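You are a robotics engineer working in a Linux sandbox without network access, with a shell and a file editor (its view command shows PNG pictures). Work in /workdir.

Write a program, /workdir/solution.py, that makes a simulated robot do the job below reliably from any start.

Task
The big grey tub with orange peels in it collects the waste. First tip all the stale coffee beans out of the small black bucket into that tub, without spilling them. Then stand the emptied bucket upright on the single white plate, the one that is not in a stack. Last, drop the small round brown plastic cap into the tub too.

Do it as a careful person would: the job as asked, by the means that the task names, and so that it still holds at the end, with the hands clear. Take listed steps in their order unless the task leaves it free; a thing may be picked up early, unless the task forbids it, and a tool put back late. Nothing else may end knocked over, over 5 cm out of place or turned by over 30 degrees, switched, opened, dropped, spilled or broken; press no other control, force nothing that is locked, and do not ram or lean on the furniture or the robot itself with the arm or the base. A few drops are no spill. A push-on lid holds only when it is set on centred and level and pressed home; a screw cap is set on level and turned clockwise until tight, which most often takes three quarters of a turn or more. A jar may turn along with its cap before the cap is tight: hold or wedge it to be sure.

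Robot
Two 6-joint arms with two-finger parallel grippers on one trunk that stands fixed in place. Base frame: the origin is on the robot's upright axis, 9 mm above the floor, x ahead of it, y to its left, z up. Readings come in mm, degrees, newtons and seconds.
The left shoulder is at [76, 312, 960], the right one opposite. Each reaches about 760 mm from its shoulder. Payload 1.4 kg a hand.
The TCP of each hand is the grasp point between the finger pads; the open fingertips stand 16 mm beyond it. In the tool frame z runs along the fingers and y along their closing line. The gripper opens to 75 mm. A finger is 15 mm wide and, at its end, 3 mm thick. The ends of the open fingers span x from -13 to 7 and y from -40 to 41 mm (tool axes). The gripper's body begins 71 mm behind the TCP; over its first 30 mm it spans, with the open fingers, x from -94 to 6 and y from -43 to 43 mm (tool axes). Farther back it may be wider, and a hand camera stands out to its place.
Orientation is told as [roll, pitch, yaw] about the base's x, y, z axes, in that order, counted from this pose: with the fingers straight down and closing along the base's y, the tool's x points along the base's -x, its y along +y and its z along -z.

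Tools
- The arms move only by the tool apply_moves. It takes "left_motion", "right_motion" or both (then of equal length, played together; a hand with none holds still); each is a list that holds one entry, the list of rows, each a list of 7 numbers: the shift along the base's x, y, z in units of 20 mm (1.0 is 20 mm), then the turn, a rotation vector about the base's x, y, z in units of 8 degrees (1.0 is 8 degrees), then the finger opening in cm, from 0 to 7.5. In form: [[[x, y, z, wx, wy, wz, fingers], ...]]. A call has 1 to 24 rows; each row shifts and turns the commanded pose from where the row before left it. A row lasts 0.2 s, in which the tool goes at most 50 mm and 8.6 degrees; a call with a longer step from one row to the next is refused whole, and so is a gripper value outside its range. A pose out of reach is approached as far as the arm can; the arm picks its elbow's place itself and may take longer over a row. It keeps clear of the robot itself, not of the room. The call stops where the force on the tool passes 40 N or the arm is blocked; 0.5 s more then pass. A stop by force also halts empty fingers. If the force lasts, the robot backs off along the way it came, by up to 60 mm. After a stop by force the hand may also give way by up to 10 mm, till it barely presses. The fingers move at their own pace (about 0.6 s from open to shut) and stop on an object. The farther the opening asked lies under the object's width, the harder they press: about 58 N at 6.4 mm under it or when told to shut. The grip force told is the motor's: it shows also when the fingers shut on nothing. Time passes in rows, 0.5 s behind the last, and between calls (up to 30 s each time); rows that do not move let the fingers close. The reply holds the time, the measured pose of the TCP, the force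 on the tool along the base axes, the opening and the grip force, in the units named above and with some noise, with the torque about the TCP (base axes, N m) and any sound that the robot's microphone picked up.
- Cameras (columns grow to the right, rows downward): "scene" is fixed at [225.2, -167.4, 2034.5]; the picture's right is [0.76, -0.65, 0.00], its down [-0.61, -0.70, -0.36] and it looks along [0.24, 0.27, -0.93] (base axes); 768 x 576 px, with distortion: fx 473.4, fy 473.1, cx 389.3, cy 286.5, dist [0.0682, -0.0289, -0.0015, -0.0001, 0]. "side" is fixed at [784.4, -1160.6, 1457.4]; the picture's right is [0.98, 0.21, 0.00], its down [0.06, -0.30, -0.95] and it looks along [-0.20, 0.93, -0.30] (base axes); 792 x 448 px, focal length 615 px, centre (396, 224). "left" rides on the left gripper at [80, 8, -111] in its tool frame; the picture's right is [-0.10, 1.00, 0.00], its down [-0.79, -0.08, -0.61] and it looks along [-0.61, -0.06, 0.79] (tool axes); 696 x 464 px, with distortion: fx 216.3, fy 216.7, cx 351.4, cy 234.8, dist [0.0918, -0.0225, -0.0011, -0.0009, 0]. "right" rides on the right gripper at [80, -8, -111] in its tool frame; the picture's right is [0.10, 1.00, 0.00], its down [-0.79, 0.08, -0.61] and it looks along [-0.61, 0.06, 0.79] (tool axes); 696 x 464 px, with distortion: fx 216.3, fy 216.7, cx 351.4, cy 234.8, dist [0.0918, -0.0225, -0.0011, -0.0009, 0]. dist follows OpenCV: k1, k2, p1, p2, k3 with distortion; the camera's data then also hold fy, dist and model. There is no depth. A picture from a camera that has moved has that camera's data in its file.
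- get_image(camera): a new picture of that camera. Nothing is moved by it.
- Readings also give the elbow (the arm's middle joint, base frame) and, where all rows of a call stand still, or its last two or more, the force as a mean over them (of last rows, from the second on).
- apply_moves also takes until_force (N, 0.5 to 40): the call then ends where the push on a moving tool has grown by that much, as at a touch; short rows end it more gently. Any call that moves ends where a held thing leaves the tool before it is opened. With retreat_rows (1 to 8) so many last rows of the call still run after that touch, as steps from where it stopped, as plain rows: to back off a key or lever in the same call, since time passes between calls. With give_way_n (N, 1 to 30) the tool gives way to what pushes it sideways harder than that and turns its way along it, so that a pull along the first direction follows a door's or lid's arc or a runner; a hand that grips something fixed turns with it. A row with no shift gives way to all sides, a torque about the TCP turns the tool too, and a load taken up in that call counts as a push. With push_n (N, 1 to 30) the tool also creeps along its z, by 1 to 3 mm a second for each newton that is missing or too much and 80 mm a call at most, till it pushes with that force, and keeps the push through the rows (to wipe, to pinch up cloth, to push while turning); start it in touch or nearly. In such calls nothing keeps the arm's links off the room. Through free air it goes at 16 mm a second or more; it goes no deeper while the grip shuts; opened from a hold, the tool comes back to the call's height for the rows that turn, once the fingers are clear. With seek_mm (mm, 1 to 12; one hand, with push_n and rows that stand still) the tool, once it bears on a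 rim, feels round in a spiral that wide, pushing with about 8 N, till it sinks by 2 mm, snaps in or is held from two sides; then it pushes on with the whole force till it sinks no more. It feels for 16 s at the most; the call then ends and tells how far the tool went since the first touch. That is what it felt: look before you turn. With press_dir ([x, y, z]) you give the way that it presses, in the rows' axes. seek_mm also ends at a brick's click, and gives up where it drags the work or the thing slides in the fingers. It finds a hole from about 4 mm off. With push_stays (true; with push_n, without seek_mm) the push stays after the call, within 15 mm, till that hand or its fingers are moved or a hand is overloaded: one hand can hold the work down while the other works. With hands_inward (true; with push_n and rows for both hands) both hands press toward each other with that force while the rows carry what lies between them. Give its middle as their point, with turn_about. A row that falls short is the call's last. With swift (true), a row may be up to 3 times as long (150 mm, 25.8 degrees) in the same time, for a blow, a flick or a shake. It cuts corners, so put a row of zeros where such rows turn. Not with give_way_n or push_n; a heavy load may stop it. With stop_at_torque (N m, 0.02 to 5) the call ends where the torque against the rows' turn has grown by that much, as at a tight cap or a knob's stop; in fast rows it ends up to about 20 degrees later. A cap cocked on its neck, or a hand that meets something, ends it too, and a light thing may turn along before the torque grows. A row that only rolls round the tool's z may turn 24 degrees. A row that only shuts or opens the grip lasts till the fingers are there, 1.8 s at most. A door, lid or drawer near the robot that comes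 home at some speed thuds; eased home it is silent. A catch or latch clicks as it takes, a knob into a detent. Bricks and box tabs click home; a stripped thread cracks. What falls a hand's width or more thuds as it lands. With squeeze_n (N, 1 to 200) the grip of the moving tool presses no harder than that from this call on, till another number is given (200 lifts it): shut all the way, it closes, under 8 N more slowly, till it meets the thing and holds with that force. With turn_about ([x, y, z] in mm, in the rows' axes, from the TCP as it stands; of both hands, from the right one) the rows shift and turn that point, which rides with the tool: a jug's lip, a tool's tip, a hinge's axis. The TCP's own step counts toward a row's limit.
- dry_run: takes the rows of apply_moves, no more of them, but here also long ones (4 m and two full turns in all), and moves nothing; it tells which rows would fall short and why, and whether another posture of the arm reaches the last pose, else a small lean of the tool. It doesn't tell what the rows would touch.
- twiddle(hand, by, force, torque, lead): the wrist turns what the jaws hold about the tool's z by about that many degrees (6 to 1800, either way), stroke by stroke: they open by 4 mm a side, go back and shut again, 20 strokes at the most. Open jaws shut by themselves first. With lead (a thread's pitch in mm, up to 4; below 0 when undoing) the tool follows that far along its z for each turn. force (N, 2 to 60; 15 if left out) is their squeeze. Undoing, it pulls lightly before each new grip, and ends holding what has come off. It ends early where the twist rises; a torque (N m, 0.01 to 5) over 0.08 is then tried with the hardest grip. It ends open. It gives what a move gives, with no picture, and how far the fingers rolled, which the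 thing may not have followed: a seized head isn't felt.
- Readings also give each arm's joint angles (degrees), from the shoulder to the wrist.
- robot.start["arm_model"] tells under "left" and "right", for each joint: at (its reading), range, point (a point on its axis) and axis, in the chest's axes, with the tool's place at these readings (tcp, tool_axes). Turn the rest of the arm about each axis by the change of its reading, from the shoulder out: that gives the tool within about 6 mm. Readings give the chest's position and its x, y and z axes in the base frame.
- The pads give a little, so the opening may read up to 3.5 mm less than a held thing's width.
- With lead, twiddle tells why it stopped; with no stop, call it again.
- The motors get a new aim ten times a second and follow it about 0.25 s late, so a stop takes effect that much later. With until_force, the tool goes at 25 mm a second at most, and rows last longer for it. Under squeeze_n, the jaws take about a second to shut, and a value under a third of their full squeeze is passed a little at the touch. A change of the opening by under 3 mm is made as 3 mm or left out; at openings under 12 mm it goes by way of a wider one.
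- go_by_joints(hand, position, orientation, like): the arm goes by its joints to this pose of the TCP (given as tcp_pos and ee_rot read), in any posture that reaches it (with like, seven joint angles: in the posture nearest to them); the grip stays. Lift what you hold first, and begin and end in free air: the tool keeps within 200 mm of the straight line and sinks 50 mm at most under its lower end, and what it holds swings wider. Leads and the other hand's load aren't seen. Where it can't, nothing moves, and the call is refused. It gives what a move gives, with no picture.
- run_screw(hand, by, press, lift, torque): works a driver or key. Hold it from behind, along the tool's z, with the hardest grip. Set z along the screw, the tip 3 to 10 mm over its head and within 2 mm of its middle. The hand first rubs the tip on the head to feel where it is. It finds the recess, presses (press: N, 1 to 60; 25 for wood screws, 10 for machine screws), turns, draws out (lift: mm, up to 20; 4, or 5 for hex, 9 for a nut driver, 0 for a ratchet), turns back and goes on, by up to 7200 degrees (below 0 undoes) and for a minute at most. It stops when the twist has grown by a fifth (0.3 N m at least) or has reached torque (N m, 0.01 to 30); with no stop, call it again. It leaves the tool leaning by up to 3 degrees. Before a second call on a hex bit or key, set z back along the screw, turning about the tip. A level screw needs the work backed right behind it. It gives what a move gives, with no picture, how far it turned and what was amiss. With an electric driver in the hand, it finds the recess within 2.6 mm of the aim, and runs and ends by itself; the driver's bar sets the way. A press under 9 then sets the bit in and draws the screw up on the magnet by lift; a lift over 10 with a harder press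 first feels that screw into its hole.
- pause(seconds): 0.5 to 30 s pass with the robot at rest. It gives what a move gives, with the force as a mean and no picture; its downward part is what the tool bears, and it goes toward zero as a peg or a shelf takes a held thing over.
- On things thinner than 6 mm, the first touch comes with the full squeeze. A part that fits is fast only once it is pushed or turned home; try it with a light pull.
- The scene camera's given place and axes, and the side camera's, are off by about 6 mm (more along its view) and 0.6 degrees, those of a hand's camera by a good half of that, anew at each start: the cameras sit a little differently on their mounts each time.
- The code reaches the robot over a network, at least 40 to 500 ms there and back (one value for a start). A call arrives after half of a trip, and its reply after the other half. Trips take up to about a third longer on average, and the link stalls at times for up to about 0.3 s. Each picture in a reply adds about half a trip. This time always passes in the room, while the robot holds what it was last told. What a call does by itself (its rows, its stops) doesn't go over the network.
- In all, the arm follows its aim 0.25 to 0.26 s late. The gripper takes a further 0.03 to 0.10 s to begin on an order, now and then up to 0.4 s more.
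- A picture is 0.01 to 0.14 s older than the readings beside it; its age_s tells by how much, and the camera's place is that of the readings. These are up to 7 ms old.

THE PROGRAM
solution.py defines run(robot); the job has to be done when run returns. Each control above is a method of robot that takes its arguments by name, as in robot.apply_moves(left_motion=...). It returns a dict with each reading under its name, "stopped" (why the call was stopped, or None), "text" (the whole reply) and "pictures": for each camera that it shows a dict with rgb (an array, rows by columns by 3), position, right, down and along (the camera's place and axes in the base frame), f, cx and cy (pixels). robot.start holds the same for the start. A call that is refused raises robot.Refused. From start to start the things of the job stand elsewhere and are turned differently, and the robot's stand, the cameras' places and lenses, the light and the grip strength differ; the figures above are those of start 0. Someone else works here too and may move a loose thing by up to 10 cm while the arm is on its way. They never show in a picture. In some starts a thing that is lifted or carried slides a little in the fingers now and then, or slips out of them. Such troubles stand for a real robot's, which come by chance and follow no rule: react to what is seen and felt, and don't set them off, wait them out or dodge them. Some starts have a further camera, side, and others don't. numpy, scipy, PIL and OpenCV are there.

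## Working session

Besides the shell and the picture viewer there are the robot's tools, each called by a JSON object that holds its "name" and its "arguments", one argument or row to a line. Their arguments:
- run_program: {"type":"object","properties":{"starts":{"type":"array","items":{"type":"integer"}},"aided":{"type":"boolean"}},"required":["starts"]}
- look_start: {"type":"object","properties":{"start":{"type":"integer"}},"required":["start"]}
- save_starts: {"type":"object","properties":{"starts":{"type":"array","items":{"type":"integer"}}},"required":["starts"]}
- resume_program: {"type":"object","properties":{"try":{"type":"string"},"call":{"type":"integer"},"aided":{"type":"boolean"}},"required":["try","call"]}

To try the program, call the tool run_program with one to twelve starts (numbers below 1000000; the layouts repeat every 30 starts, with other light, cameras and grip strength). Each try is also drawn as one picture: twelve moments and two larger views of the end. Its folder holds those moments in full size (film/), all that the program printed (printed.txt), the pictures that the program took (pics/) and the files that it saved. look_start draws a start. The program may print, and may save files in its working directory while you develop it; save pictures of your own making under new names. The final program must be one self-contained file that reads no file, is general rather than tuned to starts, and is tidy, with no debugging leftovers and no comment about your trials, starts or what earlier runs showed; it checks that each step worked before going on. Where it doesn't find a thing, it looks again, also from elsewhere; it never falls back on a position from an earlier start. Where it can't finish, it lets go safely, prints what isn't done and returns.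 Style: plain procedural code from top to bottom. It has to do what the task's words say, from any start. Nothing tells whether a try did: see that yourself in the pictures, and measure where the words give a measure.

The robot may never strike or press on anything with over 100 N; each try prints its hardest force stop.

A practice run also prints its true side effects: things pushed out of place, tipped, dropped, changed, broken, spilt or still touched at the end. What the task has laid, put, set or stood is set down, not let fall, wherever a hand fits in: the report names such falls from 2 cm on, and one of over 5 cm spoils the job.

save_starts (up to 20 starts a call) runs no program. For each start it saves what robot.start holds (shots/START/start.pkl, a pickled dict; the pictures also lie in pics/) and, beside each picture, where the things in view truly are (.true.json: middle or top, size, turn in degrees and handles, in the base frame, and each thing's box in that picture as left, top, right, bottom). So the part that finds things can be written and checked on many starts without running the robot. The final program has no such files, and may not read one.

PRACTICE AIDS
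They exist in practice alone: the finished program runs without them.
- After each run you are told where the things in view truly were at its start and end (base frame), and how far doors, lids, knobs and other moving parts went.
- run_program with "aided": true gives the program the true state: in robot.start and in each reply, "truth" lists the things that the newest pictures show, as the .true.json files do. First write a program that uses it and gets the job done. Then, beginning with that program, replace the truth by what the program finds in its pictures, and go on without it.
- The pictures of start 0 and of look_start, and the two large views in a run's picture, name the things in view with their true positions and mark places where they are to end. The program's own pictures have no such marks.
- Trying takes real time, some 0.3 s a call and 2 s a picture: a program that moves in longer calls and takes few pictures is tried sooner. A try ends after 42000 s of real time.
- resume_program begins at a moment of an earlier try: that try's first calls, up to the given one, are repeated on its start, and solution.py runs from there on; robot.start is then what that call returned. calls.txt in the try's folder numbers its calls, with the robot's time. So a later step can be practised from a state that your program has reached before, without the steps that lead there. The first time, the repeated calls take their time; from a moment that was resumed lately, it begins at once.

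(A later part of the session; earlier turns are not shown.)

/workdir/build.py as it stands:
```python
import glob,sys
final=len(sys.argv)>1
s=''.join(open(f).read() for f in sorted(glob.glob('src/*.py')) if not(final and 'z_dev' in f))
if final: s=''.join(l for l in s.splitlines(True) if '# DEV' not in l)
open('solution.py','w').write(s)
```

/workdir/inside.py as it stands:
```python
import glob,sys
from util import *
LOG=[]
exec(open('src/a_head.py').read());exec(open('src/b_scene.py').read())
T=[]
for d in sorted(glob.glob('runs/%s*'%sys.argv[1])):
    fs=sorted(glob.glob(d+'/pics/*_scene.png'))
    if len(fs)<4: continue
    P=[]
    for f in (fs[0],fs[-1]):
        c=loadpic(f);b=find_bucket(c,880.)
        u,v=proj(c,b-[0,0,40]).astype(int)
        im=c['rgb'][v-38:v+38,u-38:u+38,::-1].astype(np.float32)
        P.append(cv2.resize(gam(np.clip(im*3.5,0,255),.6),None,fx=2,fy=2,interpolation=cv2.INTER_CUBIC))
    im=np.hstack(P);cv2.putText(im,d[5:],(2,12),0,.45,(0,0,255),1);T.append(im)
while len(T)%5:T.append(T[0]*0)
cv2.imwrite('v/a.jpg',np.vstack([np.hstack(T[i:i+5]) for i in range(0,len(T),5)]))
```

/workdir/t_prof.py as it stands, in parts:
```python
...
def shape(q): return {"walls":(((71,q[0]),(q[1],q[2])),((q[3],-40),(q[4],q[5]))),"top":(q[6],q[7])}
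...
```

```bash
cd /workdir && python3 build.py final && awk 'length>120' solution.py; grep -nE "DEV|LOG|dev_|pickle|open\(|truth" solution.py; python3 -c "import solution"; wc -l solution.py; cp solution.py solution_v32.py; rm -rf src_bak8; cp -r src src_bak8; diff solution_v31.py solution.py | grep '^>' | cut -c1-125; python3 inside.py 049 && cp v/a.jpg v/i1.jpg; python3 inside.py 050 && cp v/a.jpg v/i2.jpg; python3 stray3.py 049 050 >/dev/null; python3 -c "
import cv2,numpy as np
I=[cv2.imread('v/'+f) for f in ('i1.jpg','i2.jpg','a.jpg')]
cv2.imwrite('v/b.jpg',np.vstack([cv2.resize(i,(1200,i.shape[0]*1200//i.shape[1])) for i in I]))"
```

```text
1218 solution.py
> def bucket_evidence(picture, floor):
>     """Points level with the upright bucket's rim, how well its outline matches round each, and which are dark."""
>     return points, outline, inside < 0.7 * around
> 
> 
> def find_bucket(picture, floor, near=None):
>     """Middle of the rim of the upright bucket that stands at this height."""
>     points, outline, dark = bucket_evidence(picture, floor)
>     score, place = peak(outline * dark, points, near)
>     angles = np.outer((90, 82, 98, 74, 106), (1, -1)).ravel()
>     hands = sorted(ARM_BASE, key=lambda hand: apart(rim, ARM_BASE[hand]))
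>     for room, across, lean, hand in product((18, 8), angles, range(45, 81, 5), hands):
> def plan_righting(job, hand, across):
>     for place, swing in product([*clear_places(job, hand), job.bucket], sorted(range(45, -46, -15), key=abs)):
>         axes = leaning(bearing(rim - ARM_BASE[hand]) + swing, 90) @ turn("z", 90 * np.sign(across))
> def bucket_in_place(job):
>     """Whether the scene camera still shows a good part of the bucket's outline where it last did."""
>     points, outline, _ = bucket_evidence(take_picture(job, "scene"), WORKTOP)
>     return np.any(outline[apart(points, job.bucket) < 6] > 0.3)
> 
> 
>     for stage, spread, least_match in ((1, 22, 0.42), (2, 10, 0.45), (3, 6, 0.33)):
>         # From close by, stray edges can pass for the bucket, so the scene camera has to bear out an unexpected fit.
>         doubtful = stage == 3 and np.linalg.norm(rim - expected) > spread and "bucket" not in job.unseen
>         if apart(rim, expected) > 12 + 1.3 * spread or (doubtful and not bucket_in_place(job)):
>     standing, *way_off = plan_righting(job, hand, across)Traceback (most recent call last):
  File "/workdir/inside.py", line 12, in <module>
    u,v=proj(c,b-[0,0,40]).astype(int)
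               ~^~~~~~~~~
TypeError: unsupported operand type(s) for -: 'NoneType' and 'list'
[ WARN:0@0.007] global loadsave.cpp:275 findDecoder imread_('v/i1.jpg'): can't open/read file: check file path/integrity
Traceback (most recent call last):
  File "<string>", line 4, in <module>
    cv2.imwrite('v/b.jpg',np.vstack([cv2.resize(i,(1200,i.shape[0]*1200//i.shape[1])) for i in I]))
                                                        ^^^^^^^
AttributeError: 'NoneType' object has no attribute 'shape'
```

View /workdir/v/b.jpg

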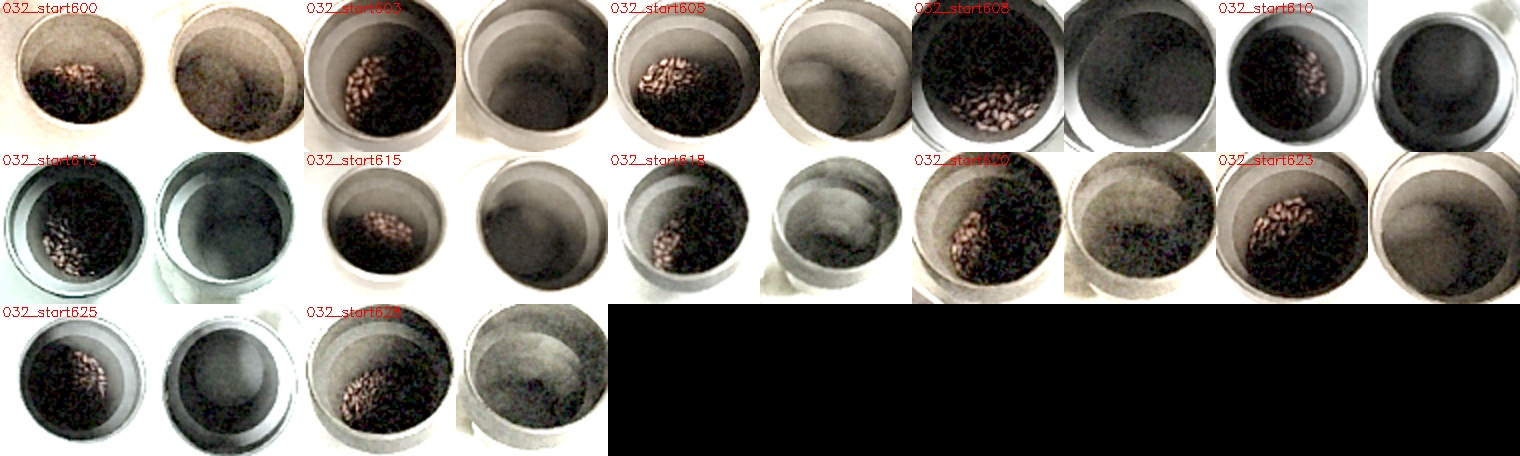

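{"name": "run_program", "arguments": {
  "starts": [1802,1803,1805,1808,1811,1813,1818,1819,1822,1825,1828,1829]
}}

```text
start 1802: the program ran to its end; ended at 282 s after 146 calls; force stops 0; side effects: none; picture: runs/057_start1802/film.png
truly, at the start (base frame, mm): table bin middle [620.0, -84.0, 936.0], turned -86.0 degrees; bussing tub middle [692.0, 204.0, 957.0], turned 176.0 degrees; breakfast plate middle [474.0, -354.0, 889.0], turned 172.0 degrees; lid middle [490.0, -71.0, 886.0], turned 86.0 degrees; squeezed orange peel middle [598.0, 221.0, 896.0], turned -104.0 degrees; clean bench third drawer middle [551.0, -71.0, 745.0], slid to 0.0 (shut 0.0, open 350.0); clean bench second drawer middle [593.0, 477.0, 745.0], slid to 0.0 (shut 0.0, open 350.0); water-spotted glass middle [680.0, -346.0, 921.0], turned 86.0 degrees; juice glass middle [687.0, -256.0, 921.0], turned 86.0 degrees; clean bench fourth drawer middle [509.0, -619.0, 745.0], slid to 0.0 (shut 0.0, open 350.0); squeezed orange peel middle [690.0, 184.0, 896.0], turned -144.0 degrees; glass polisher switch middle [636.0, -589.0, 936.0], turned to -11.0 degrees (shut -11.0, open 11.0)
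truly, at the end (base frame, mm): table bin middle [472.0, -354.0, 945.0], turned -142.0 degrees; bussing tub middle [692.0, 204.0, 957.0], turned 176.0 degrees; breakfast plate middle [474.0, -354.0, 889.0], turned 172.0 degrees; lid middle [755.0, 268.0, 895.0], turned 145.0 degrees
truly, parts that move: clean bench third drawer slides from 0 (shut) to 350 (open) mm: 0 at the start, 0 to 0 on the way, 0 at the end; clean bench second drawer slides from 0 (shut) to 350 (open) mm: 0 at the start, 0 to 0 on the way, 0 at the end; clean bench fourth drawer slides from 0 (shut) to 350 (open) mm: 0 at the start, 0 to 0 on the way, 0 at the end; glass polisher switch turns from -11 (shut) to 11 (open) degrees: -11 at the start, -11 to -11 on the way, -11 at the end; polisher brush turns from 0 (shut) to 360 (open) degrees: 0 at the start, 0 to 0 on the way, 0 at the end
Done.

start 1803: the program ran to its end; ended at 206 s after 113 calls; force stops 0; side effects: none; picture: runs/057_start1803/film.png
truly, at the start (base frame, mm): table bin middle [660.0, 77.0, 945.0], turned -166.0 degrees; bussing tub middle [631.0, 360.0, 966.0], turned -176.0 degrees; breakfast plate middle [601.0, -175.0, 897.0], turned -176.0 degrees; lid middle [471.0, 59.0, 895.0], turned 94.0 degrees; squeezed orange peel middle [536.0, 364.0, 904.0], turned -96.0 degrees; clean bench fourth drawer middle [623.0, -513.0, 753.0], slid to 0.0 (shut 0.0, open 350.0); squeezed orange peel middle [632.0, 340.0, 904.0], turned -136.0 degrees; clean bench second drawer middle [549.0, 584.0, 753.0], slid to 0.0 (shut 0.0, open 350.0)
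truly, at the end (base frame, mm): table bin middle [595.0, -174.0, 953.0], turned 156.0 degrees; bussing tub middle [631.0, 360.0, 966.0], turned -176.0 degrees; breakfast plate middle [601.0, -175.0, 897.0], turned -176.0 degrees; lid middle [650.0, 370.0, 919.0], turned 119.0 degrees; squeezed orange peel middle [536.0, 364.0, 904.0], turned -96.0 degrees
truly, parts that move: clean bench fourth drawer slides from 0 (shut) to 350 (open) mm: 0 at the start, 0 to 0 on the way, 0 at the end; clean bench second drawer slides from 0 (shut) to 350 (open) mm: 0 at the start, 0 to 0 on the way, 0 at the end; clean bench third drawer slides from 0 (shut) to 350 (open) mm: 0 at the start, 0 to 0 on the way, 0 at the end; glass polisher switch turns from -11 (shut) to 11 (open) degrees: -11 at the start, -11 to -11 on the way, -11 at the end; polisher brush turns from 0 (shut) to 360 (open) degrees: 0 at the start, 0 to 0 on the way, 0 at the end
Done.

start 1805: the program ran to its end; ended at 210 s after 118 calls; force stops 0; side effects: none; picture: runs/057_start1805/film.png
truly, at the start (base frame, mm): table bin middle [590.0, -9.0, 937.0], turned -89.0 degrees; bussing tub middle [594.0, 390.0, 958.0], turned -71.0 degrees; breakfast plate middle [506.0, -291.0, 890.0], turned 36.0 degrees; lid middle [457.0, 32.0, 887.0], turned 94.0 degrees; squeezed orange peel middle [615.0, 297.0, 897.0], turned 9.0 degrees; clean bench third drawer middle [566.0, 92.0, 746.0], slid to 0.0 (shut 0.0, open 350.0); squeezed orange peel middle [553.0, 476.0, 897.0], turned -71.0 degrees; squeezed orange peel middle [613.0, 396.0, 897.0], turned -31.0 degrees; clean bench fourth drawer middle [604.0, -457.0, 746.0], slid to 0.0 (shut 0.0, open 350.0); glass polisher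 switch middle [726.0, -408.0, 937.0], turned to -11.0 degrees (shut -11.0, open 11.0)
truly, at the end (base frame, mm): table bin middle [507.0, -283.0, 946.0], turned -127.0 degrees; bussing tub middle [594.0, 390.0, 958.0], turned -71.0 degrees; breakfast plate middle [506.0, -291.0, 890.0], turned 36.0 degrees; lid middle [679.0, 396.0, 891.0], turned 128.0 degrees; squeezed orange peel middle [553.0, 476.0, 897.0], turned -71.0 degrees
truly, parts that move: clean bench third drawer slides from 0 (shut) to 350 (open) mm: 0 at the start, 0 to 0 on the way, 0 at the end; clean bench fourth drawer slides from 0 (shut) to 350 (open) mm: 0 at the start, 0 to 0 on the way, 0 at the end; glass polisher switch turns from -11 (shut) to 11 (open) degrees: -11 at the start, -11 to -11 on the way, -11 at the end; dishwasher switch turns from -11 (shut) to 11 (open) degrees: -11 at the start, -11 to -11 on the way, -11 at the end; polisher brush turns from 0 (shut) to 360 (open) degrees: 0 at the start, 0 to 0 on the way, 0 at the end; clean bench second drawer slides from 0 (shut) to 350 (open) mm: 0 at the start, 0 to 0 on the way, 0 at the end
Done.

start 1808: the program ran to its end; ended at 261 s after 145 calls; force stops 0; side effects: none; picture: runs/057_start1808/film.png
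truly, at the start (base frame, mm): table bin middle [616.0, -82.0, 942.0], turned 100.0 degrees; bussing tub middle [679.0, 252.0, 963.0], turned 177.0 degrees; breakfast plate middle [576.0, -358.0, 895.0], turned 81.0 degrees; lid middle [490.0, -103.0, 892.0], turned 89.0 degrees; squeezed orange peel middle [585.0, 268.0, 902.0], turned -103.0 degrees; squeezed orange peel middle [678.0, 232.0, 902.0], turned -143.0 degrees; clean bench third drawer middle [603.0, -69.0, 751.0], slid to 0.0 (shut 0.0, open 350.0); clean bench second drawer middle [613.0, 480.0, 751.0], slid to 0.0 (shut 0.0, open 350.0); water-spotted glass middle [749.0, -336.0, 928.0], turned 89.0 degrees; juice glass middle [750.0, -246.0, 928.0], turned 89.0 degrees
truly, at the end (base frame, mm): table bin middle [574.0, -355.0, 951.0], turned 84.0 degrees; bussing tub middle [679.0, 252.0, 963.0], turned 177.0 degrees; breakfast plate middle [576.0, -358.0, 895.0], turned 81.0 degrees; lid middle [699.0, 262.0, 918.0], turned 130.0 degrees
truly, parts that move: clean bench third drawer slides from 0 (shut) to 350 (open) mm: 0 at the start, 0 to 0 on the way, 0 at the end; clean bench second drawer slides from 0 (shut) to 350 (open) mm: 0 at the start, 0 to 0 on the way, 0 at the end; glass polisher switch turns from -11 (shut) to 11 (open) degrees: -11 at the start, -11 to -11 on the way, -11 at the end; polisher brush turns from 0 (shut) to 360 (open) degrees: 0 at the start, 0 to 0 on the way, 0 at the end
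Done.

start 1811: the program ran to its end; ended at 243 s after 143 calls; force stops 0; side effects: none; picture: runs/057_start1811/film.png
truly, at the start (base frame, mm): table bin middle [570.0, -25.0, 945.0], turned -96.0 degrees; bussing tub middle [611.0, 300.0, 966.0], turned 14.0 degrees; breakfast plate middle [491.0, -308.0, 898.0], turned -15.0 degrees; lid middle [414.0, -43.0, 895.0], turned 89.0 degrees; clean bench third drawer middle [528.0, 2.0, 754.0], slid to 0.0 (shut 0.0, open 350.0); squeezed orange peel middle [521.0, 267.0, 905.0], turned 14.0 degrees; water-spotted glass middle [672.0, -265.0, 931.0], turned 89.0 degrees; juice glass middle [674.0, -175.0, 931.0], turned 89.0 degrees; clean bench fourth drawer middle [516.0, -548.0, 754.0], slid to 0.0 (shut 0.0, open 350.0); squeezed orange peel middle [606.0, 320.0, 905.0], turned 54.0 degrees; clean bench second drawer middle [539.0, 552.0, 754.0], slid to 0.0 (shut 0.0, open 350.0); glass polisher switch middle [642.0, -511.0, 945.0], turned to -11.0 degrees (shut -11.0, open 11.0)
truly, at the end (base frame, mm): table bin middle [492.0, -302.0, 954.0], turned -129.0 degrees; bussing tub middle [611.0, 300.0, 966.0], turned 14.0 degrees; breakfast plate middle [491.0, -308.0, 898.0], turned -15.0 degrees; lid middle [665.0, 260.0, 906.0], turned -90.0 degrees; squeezed orange peel middle [521.0, 267.0, 905.0], turned 14.0 degrees
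truly, parts that move: clean bench third drawer slides from 0 (shut) to 350 (open) mm: 0 at the start, 0 to 0 on the way, 0 at the end; clean bench fourth drawer slides from 0 (shut) to 350 (open) mm: 0 at the start, 0 to 0 on the way, 0 at the end; clean bench second drawer slides from 0 (shut) to 350 (open) mm: 0 at the start, 0 to 0 on the way, 0 at the end; glass polisher switch turns from -11 (shut) to 11 (open) degrees: -11 at the start, -11 to -11 on the way, -11 at the end; eighth double wall unit light button slides from 0 (shut) to 2 (open) mm: -0 at the start, -0 to -0 on the way, -0 at the end; polisher brush turns from 0 (shut) to 360 (open) degrees: 0 at the start, 0 to 0 on the way, 0 at the end
Setback: the bucket has slid toward the fingertips
Done.

start 1813: the program ran to its end; ended at 206 s after 118 calls; force stops 0; side effects: none; picture: runs/057_start1813/film.png
truly, at the start (base frame, mm): table bin middle [586.0, 31.0, 933.0], turned 98.0 degrees; bussing tub middle [644.0, 324.0, 954.0], turned -178.0 degrees; breakfast plate middle [551.0, -226.0, 886.0], turned -16.0 degrees; lid middle [473.0, 28.0, 883.0], turned 92.0 degrees; squeezed orange peel middle [549.0, 331.0, 893.0], turned -98.0 degrees; clean bench third drawer middle [588.0, -25.0, 741.0], slid to 0.0 (shut 0.0, open 350.0); clean bench fourth drawer middle [605.0, -575.0, 741.0], slid to 0.0 (shut 0.0, open 350.0); water-spotted glass middle [746.0, -284.0, 918.0], turned 92.0 degrees; clean bench second drawer middle [571.0, 525.0, 741.0], slid to 0.0 (shut 0.0, open 350.0); squeezed orange peel middle [645.0, 304.0, 893.0], turned -138.0 degrees; juice glass middle [743.0, -194.0, 918.0], turned 92.0 degrees
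truly, at the end (base frame, mm): table bin middle [549.0, -229.0, 942.0], turned 64.0 degrees; bussing tub middle [644.0, 324.0, 954.0], turned -178.0 degrees; breakfast plate middle [551.0, -226.0, 886.0], turned -16.0 degrees; lid middle [673.0, 311.0, 909.0], turned 132.0 degrees; squeezed orange peel middle [549.0, 331.0, 893.0], turned -98.0 degrees
truly, parts that move: clean bench third drawer slides from 0 (shut) to 350 (open) mm: 0 at the start, 0 to 0 on the way, 0 at the end; clean bench fourth drawer slides from 0 (shut) to 350 (open) mm: 0 at the start, 0 to 0 on the way, 0 at the end; clean bench second drawer slides from 0 (shut) to 350 (open) mm: 0 at the start, 0 to 0 on the way, 0 at the end; polisher brush turns from 0 (shut) to 360 (open) degrees: 0 at the start, 0 to 0 on the way, 0 at the end; glass polisher switch turns from -11 (shut) to 11 (open) degrees: -11 at the start, -11 to -11 on the way, -11 at the end
Done.

start 1818: the program ran to its end; ended at 247 s after 113 calls; force stops 0; side effects: none; picture: runs/057_start1818/film.png
truly, at the start (base frame, mm): table bin middle [589.0, -39.0, 948.0], turned 12.0 degrees; bussing tub middle [599.0, 291.0, 969.0], turned -175.0 degrees; breakfast plate middle [434.0, -273.0, 901.0], turned -145.0 degrees; lid middle [456.0, -15.0, 898.0], turned 85.0 degrees; squeezed orange peel middle [503.0, 294.0, 908.0], turned -95.0 degrees; squeezed orange peel middle [600.0, 271.0, 908.0], turned -135.0 degrees; clean bench fourth drawer middle [485.0, -564.0, 757.0], slid to 0.0 (shut 0.0, open 350.0); glass polisher switch middle [613.0, -535.0, 948.0], turned to -11.0 degrees (shut -11.0, open 11.0); squeezed orange peel middle [692.0, 309.0, 908.0], turned -175.0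 degrees; clean bench second drawer middle [575.0, 532.0, 757.0], slid to 0.0 (shut 0.0, open 350.0)
truly, at the end (base frame, mm): table bin middle [434.0, -275.0, 957.0], turned -30.0 degrees; bussing tub middle [599.0, 291.0, 969.0], turned -175.0 degrees; breakfast plate middle [434.0, -273.0, 901.0], turned -145.0 degrees; lid middle [640.0, 264.0, 916.0], turned 160.0 degrees; squeezed orange peel middle [503.0, 294.0, 908.0], turned -95.0 degrees; glass polisher switch middle [613.0, -535.0, 948.0], turned to -11.0 degrees (shut -11.0, open 11.0)
truly, parts that move: clean bench fourth drawer slides from 0 (shut) to 350 (open) mm: 0 at the start, 0 to 0 on the way, 0 at the end; glass polisher switch turns from -11 (shut) to 11 (open) degrees: -11 at the start, -11 to -11 on the way, -11 at the end; clean bench second drawer slides from 0 (shut) to 350 (open) mm: 0 at the start, 0 to 0 on the way, 0 at the end; clean bench third drawer slides from 0 (shut) to 350 (open) mm: 0 at the start, 0 to 0 on the way, 0 at the end; polisher brush turns from 0 (shut) to 360 (open) degrees: 0 at the start, 0 to 0 on the way, 0 at the end
Done.

start 1819: the program ran to its end; ended at 243 s after 145 calls; force stops 0; side effects: none; picture: runs/057_start1819/film.png
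truly, at the start (base frame, mm): table bin middle [606.0, -117.0, 939.0], turned 86.0 degrees; bussing tub middle [585.0, 201.0, 960.0], turned 169.0 degrees; breakfast plate middle [464.0, -344.0, 892.0], turned -108.0 degrees; lid middle [456.0, -106.0, 889.0], turned 86.0 degrees; clean bench third drawer middle [530.0, -106.0, 747.0], slid to 0.0 (shut 0.0, open 350.0); juice glass middle [667.0, -291.0, 924.0], turned 86.0 degrees; squeezed orange peel middle [493.0, 230.0, 899.0], turned -111.0 degrees; water-spotted glass middle [661.0, -381.0, 924.0], turned 86.0 degrees; clean bench second drawer middle [570.0, 442.0, 747.0], slid to 0.0 (shut 0.0, open 350.0)
truly, at the end (base frame, mm): table bin middle [460.0, -341.0, 948.0], turned 47.0 degrees; bussing tub middle [585.0, 201.0, 960.0], turned 169.0 degrees; breakfast plate middle [464.0, -344.0, 892.0], turned -108.0 degrees; lid middle [587.0, 214.0, 916.0], turned 105.0 degrees
truly, parts that move: clean bench third drawer slides from 0 (shut) to 350 (open) mm: 0 at the start, 0 to 0 on the way, 0 at the end; clean bench second drawer slides from 0 (shut) to 350 (open) mm: 0 at the start, 0 to 0 on the way, 0 at the end; glass polisher switch turns from -11 (shut) to 11 (open) degrees: -11 at the start, -11 to -11 on the way, -11 at the end; clean bench fourth drawer slides from 0 (shut) to 350 (open) mm: 0 at the start, 0 to 0 on the way, 0 at the end; polisher brush turns from 0 (shut) to 360 (open) degrees: 0 at the start, 0 to 0 on the way, 0 at the end
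Done.

start 1822: the program ran to its end; ended at 277 s after 152 calls; force stops 0; side effects: none; picture: runs/057_start1822/film.png
truly, at the start (base frame, mm): table bin middle [665.0, -13.0, 934.0], turned 173.0 degrees; bussing tub middle [754.0, 254.0, 955.0], turned 173.0 degrees; breakfast plate middle [556.0, -211.0, 887.0], turned 64.0 degrees; lid middle [542.0, -13.0, 884.0], turned 83.0 degrees; clean bench third drawer middle [644.0, -109.0, 743.0], slid to 0.0 (shut 0.0, open 350.0); squeezed orange peel middle [661.0, 275.0, 894.0], turned -107.0 degrees; juice glass middle [773.0, -299.0, 920.0], turned 83.0 degrees; water-spotted glass middle [763.0, -389.0, 920.0], turned 83.0 degrees; clean bench fourth drawer middle [581.0, -656.0, 743.0], slid to 0.0 (shut 0.0, open 350.0); clean bench second drawer middle [708.0, 437.0, 743.0], slid to 0.0 (shut 0.0, open 350.0)
truly, at the end (base frame, mm): table bin middle [556.0, -210.0, 943.0], turned 153.0 degrees; bussing tub middle [754.0, 254.0, 955.0], turned 173.0 degrees; breakfast plate middle [556.0, -211.0, 887.0], turned 64.0 degrees; lid middle [827.0, 327.0, 893.0], turned 86.0 degrees
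truly, parts that move: clean bench third drawer slides from 0 (shut) to 350 (open) mm: 0 at the start, 0 to 0 on the way, 0 at the end; clean bench fourth drawer slides from 0 (shut) to 350 (open) mm: 0 at the start, 0 to 0 on the way, 0 at the end; clean bench second drawer slides from 0 (shut) to 350 (open) mm: 0 at the start, 0 to 0 on the way, 0 at the end; glass polisher switch turns from -11 (shut) to 11 (open) degrees: -11 at the start, -11 to -11 on the way, -11 at the end
Done.

start 1825: the program ran to its end; ended at 204 s after 113 calls; force stops 0; side effects: none; picture: runs/057_start1825/film.png
truly, at the start (base frame, mm): table bin middle [663.0, 12.0, 931.0], turned -86.0 degrees; bussing tub middle [584.0, 342.0, 952.0], turned -170.0 degrees; breakfast plate middle [498.0, -260.0, 884.0], turned 61.0 degrees; lid middle [505.0, 22.0, 881.0], turned 91.0 degrees; squeezed orange peel middle [489.0, 335.0, 891.0], turned -90.0 degrees; clean bench fourth drawer middle [595.0, -522.0, 739.0], slid to 0.0 (shut 0.0, open 350.0); squeezed orange peel middle [588.0, 323.0, 891.0], turned -130.0 degrees; water-spotted glass middle [740.0, -233.0, 916.0], turned 91.0 degrees
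truly, at the end (base frame, mm): table bin middle [495.0, -258.0, 940.0], turned -127.0 degrees; bussing tub middle [584.0, 342.0, 952.0], turned -170.0 degrees; breakfast plate middle [498.0, -260.0, 884.0], turned 61.0 degrees; lid middle [599.0, 356.0, 907.0], turned 103.0 degrees; squeezed orange peel middle [489.0, 335.0, 891.0], turned -90.0 degrees
truly, parts that move: clean bench fourth drawer slides from 0 (shut) to 350 (open) mm: 0 at the start, 0 to 0 on the way, 0 at the end; clean bench third drawer slides from 0 (shut) to 350 (open) mm: 0 at the start, 0 to 0 on the way, 0 at the end; glass polisher switch turns from -11 (shut) to 11 (open) degrees: -11 at the start, -11 to -11 on the way, -11 at the end; polisher brush turns from 0 (shut) to 360 (open) degrees: 0 at the start, 0 to 0 on the way, 0 at the end
Done.

start 1828: the program ran to its end; ended at 293 s after 154 calls; force stops 0; side effects: none; picture: runs/057_start1828/film.png
truly, at the start (base frame, mm): table bin middle [684.0, -48.0, 948.0], turned -77.0 degrees; bussing tub middle [726.0, 333.0, 969.0], turned -10.0 degrees; breakfast plate middle [536.0, -315.0, 901.0], turned 77.0 degrees; lid middle [527.0, 25.0, 898.0], turned 83.0 degrees; squeezed orange peel middle [630.0, 339.0, 908.0], turned -10.0 degrees; clean bench fourth drawer middle [570.0, -575.0, 756.0], slid to 0.0 (shut 0.0, open 350.0); squeezed orange peel middle [729.0, 352.0, 908.0], turned 30.0 degrees; clean bench third drawer middle [634.0, -29.0, 756.0], slid to 0.0 (shut 0.0, open 350.0); water-spotted glass middle [752.0, -309.0, 933.0], turned 83.0 degrees
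truly, at the end (base frame, mm): table bin middle [534.0, -317.0, 957.0], turned -113.0 degrees; bussing tub middle [726.0, 333.0, 969.0], turned -10.0 degrees; breakfast plate middle [536.0, -315.0, 901.0], turned 77.0 degrees; lid middle [765.0, 263.0, 909.0], turned -101.0 degrees
truly, parts that move: clean bench fourth drawer slides from 0 (shut) to 350 (open) mm: 0 at the start, 0 to 0 on the way, 0 at the end; clean bench third drawer slides from 0 (shut) to 350 (open) mm: 0 at the start, 0 to 0 on the way, 0 at the end; glass polisher switch turns from -11 (shut) to 11 (open) degrees: -11 at the start, -11 to -11 on the way, -11 at the end; polisher brush turns from 0 (shut) to 360 (open) degrees: 0 at the start, 0 to 0 on the way, 0 at the end
Done.

start 1829: the program ran to its end; ended at 239 s after 118 calls; force stops 0; side effects: none; picture: runs/057_start1829/film.png
truly, at the start (base frame, mm): table bin middle [694.0, 87.0, 948.0], turned 86.0 degrees; bussing tub middle [752.0, 393.0, 969.0], turned 177.0 degrees; breakfast plate middle [599.0, -235.0, 900.0], turned 42.0 degrees; lid middle [506.0, 96.0, 898.0], turned 83.0 degrees; clean bench fourth drawer middle [608.0, -464.0, 756.0], slid to 0.0 (shut 0.0, open 350.0); squeezed orange peel middle [657.0, 408.0, 907.0], turned -103.0 degrees; glass polisher switch middle [737.0, -439.0, 948.0], turned to -11.0 degrees (shut -11.0, open 11.0); water-spotted glass middle [790.0, -198.0, 933.0], turned 83.0 degrees; clean bench third drawer middle [672.0, 82.0, 756.0], slid to 0.0 (shut 0.0, open 350.0); juice glass middle [801.0, -108.0, 933.0], turned 83.0 degrees; squeezed orange peel middle [750.0, 373.0, 907.0], turned -143.0 degrees
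truly, at the end (base frame, mm): table bin middle [586.0, -241.0, 956.0], turned 25.0 degrees; bussing tub middle [752.0, 393.0, 969.0], turned 177.0 degrees; breakfast plate middle [599.0, -235.0, 900.0], turned 42.0 degrees; lid middle [718.0, 446.0, 913.0], turned -39.0 degrees
truly, parts that move: clean bench fourth drawer slides from 0 (shut) to 350 (open) mm: 0 at the start, 0 to 0 on the way, 0 at the end; glass polisher switch turns from -11 (shut) to 11 (open) degrees: -11 at the start, -11 to -11 on the way, -11 at the end; clean bench third drawer slides from 0 (shut) to 350 (open) mm: 0 at the start, 0 to 0 on the way, 0 at the end; dishwasher switch turns from -11 (shut) to 11 (open) degrees: -11 at the start, -11 to -11 on the way, -11 at the end; polisher brush turns from 0 (shut) to 360 (open) degrees: 0 at the start, 0 to 0 on the way, 0 at the end; clean bench second drawer slides from 0 (shut) to 350 (open) mm: 0 at the start, 0 to 0 on the way, 0 at the end
Done.
```

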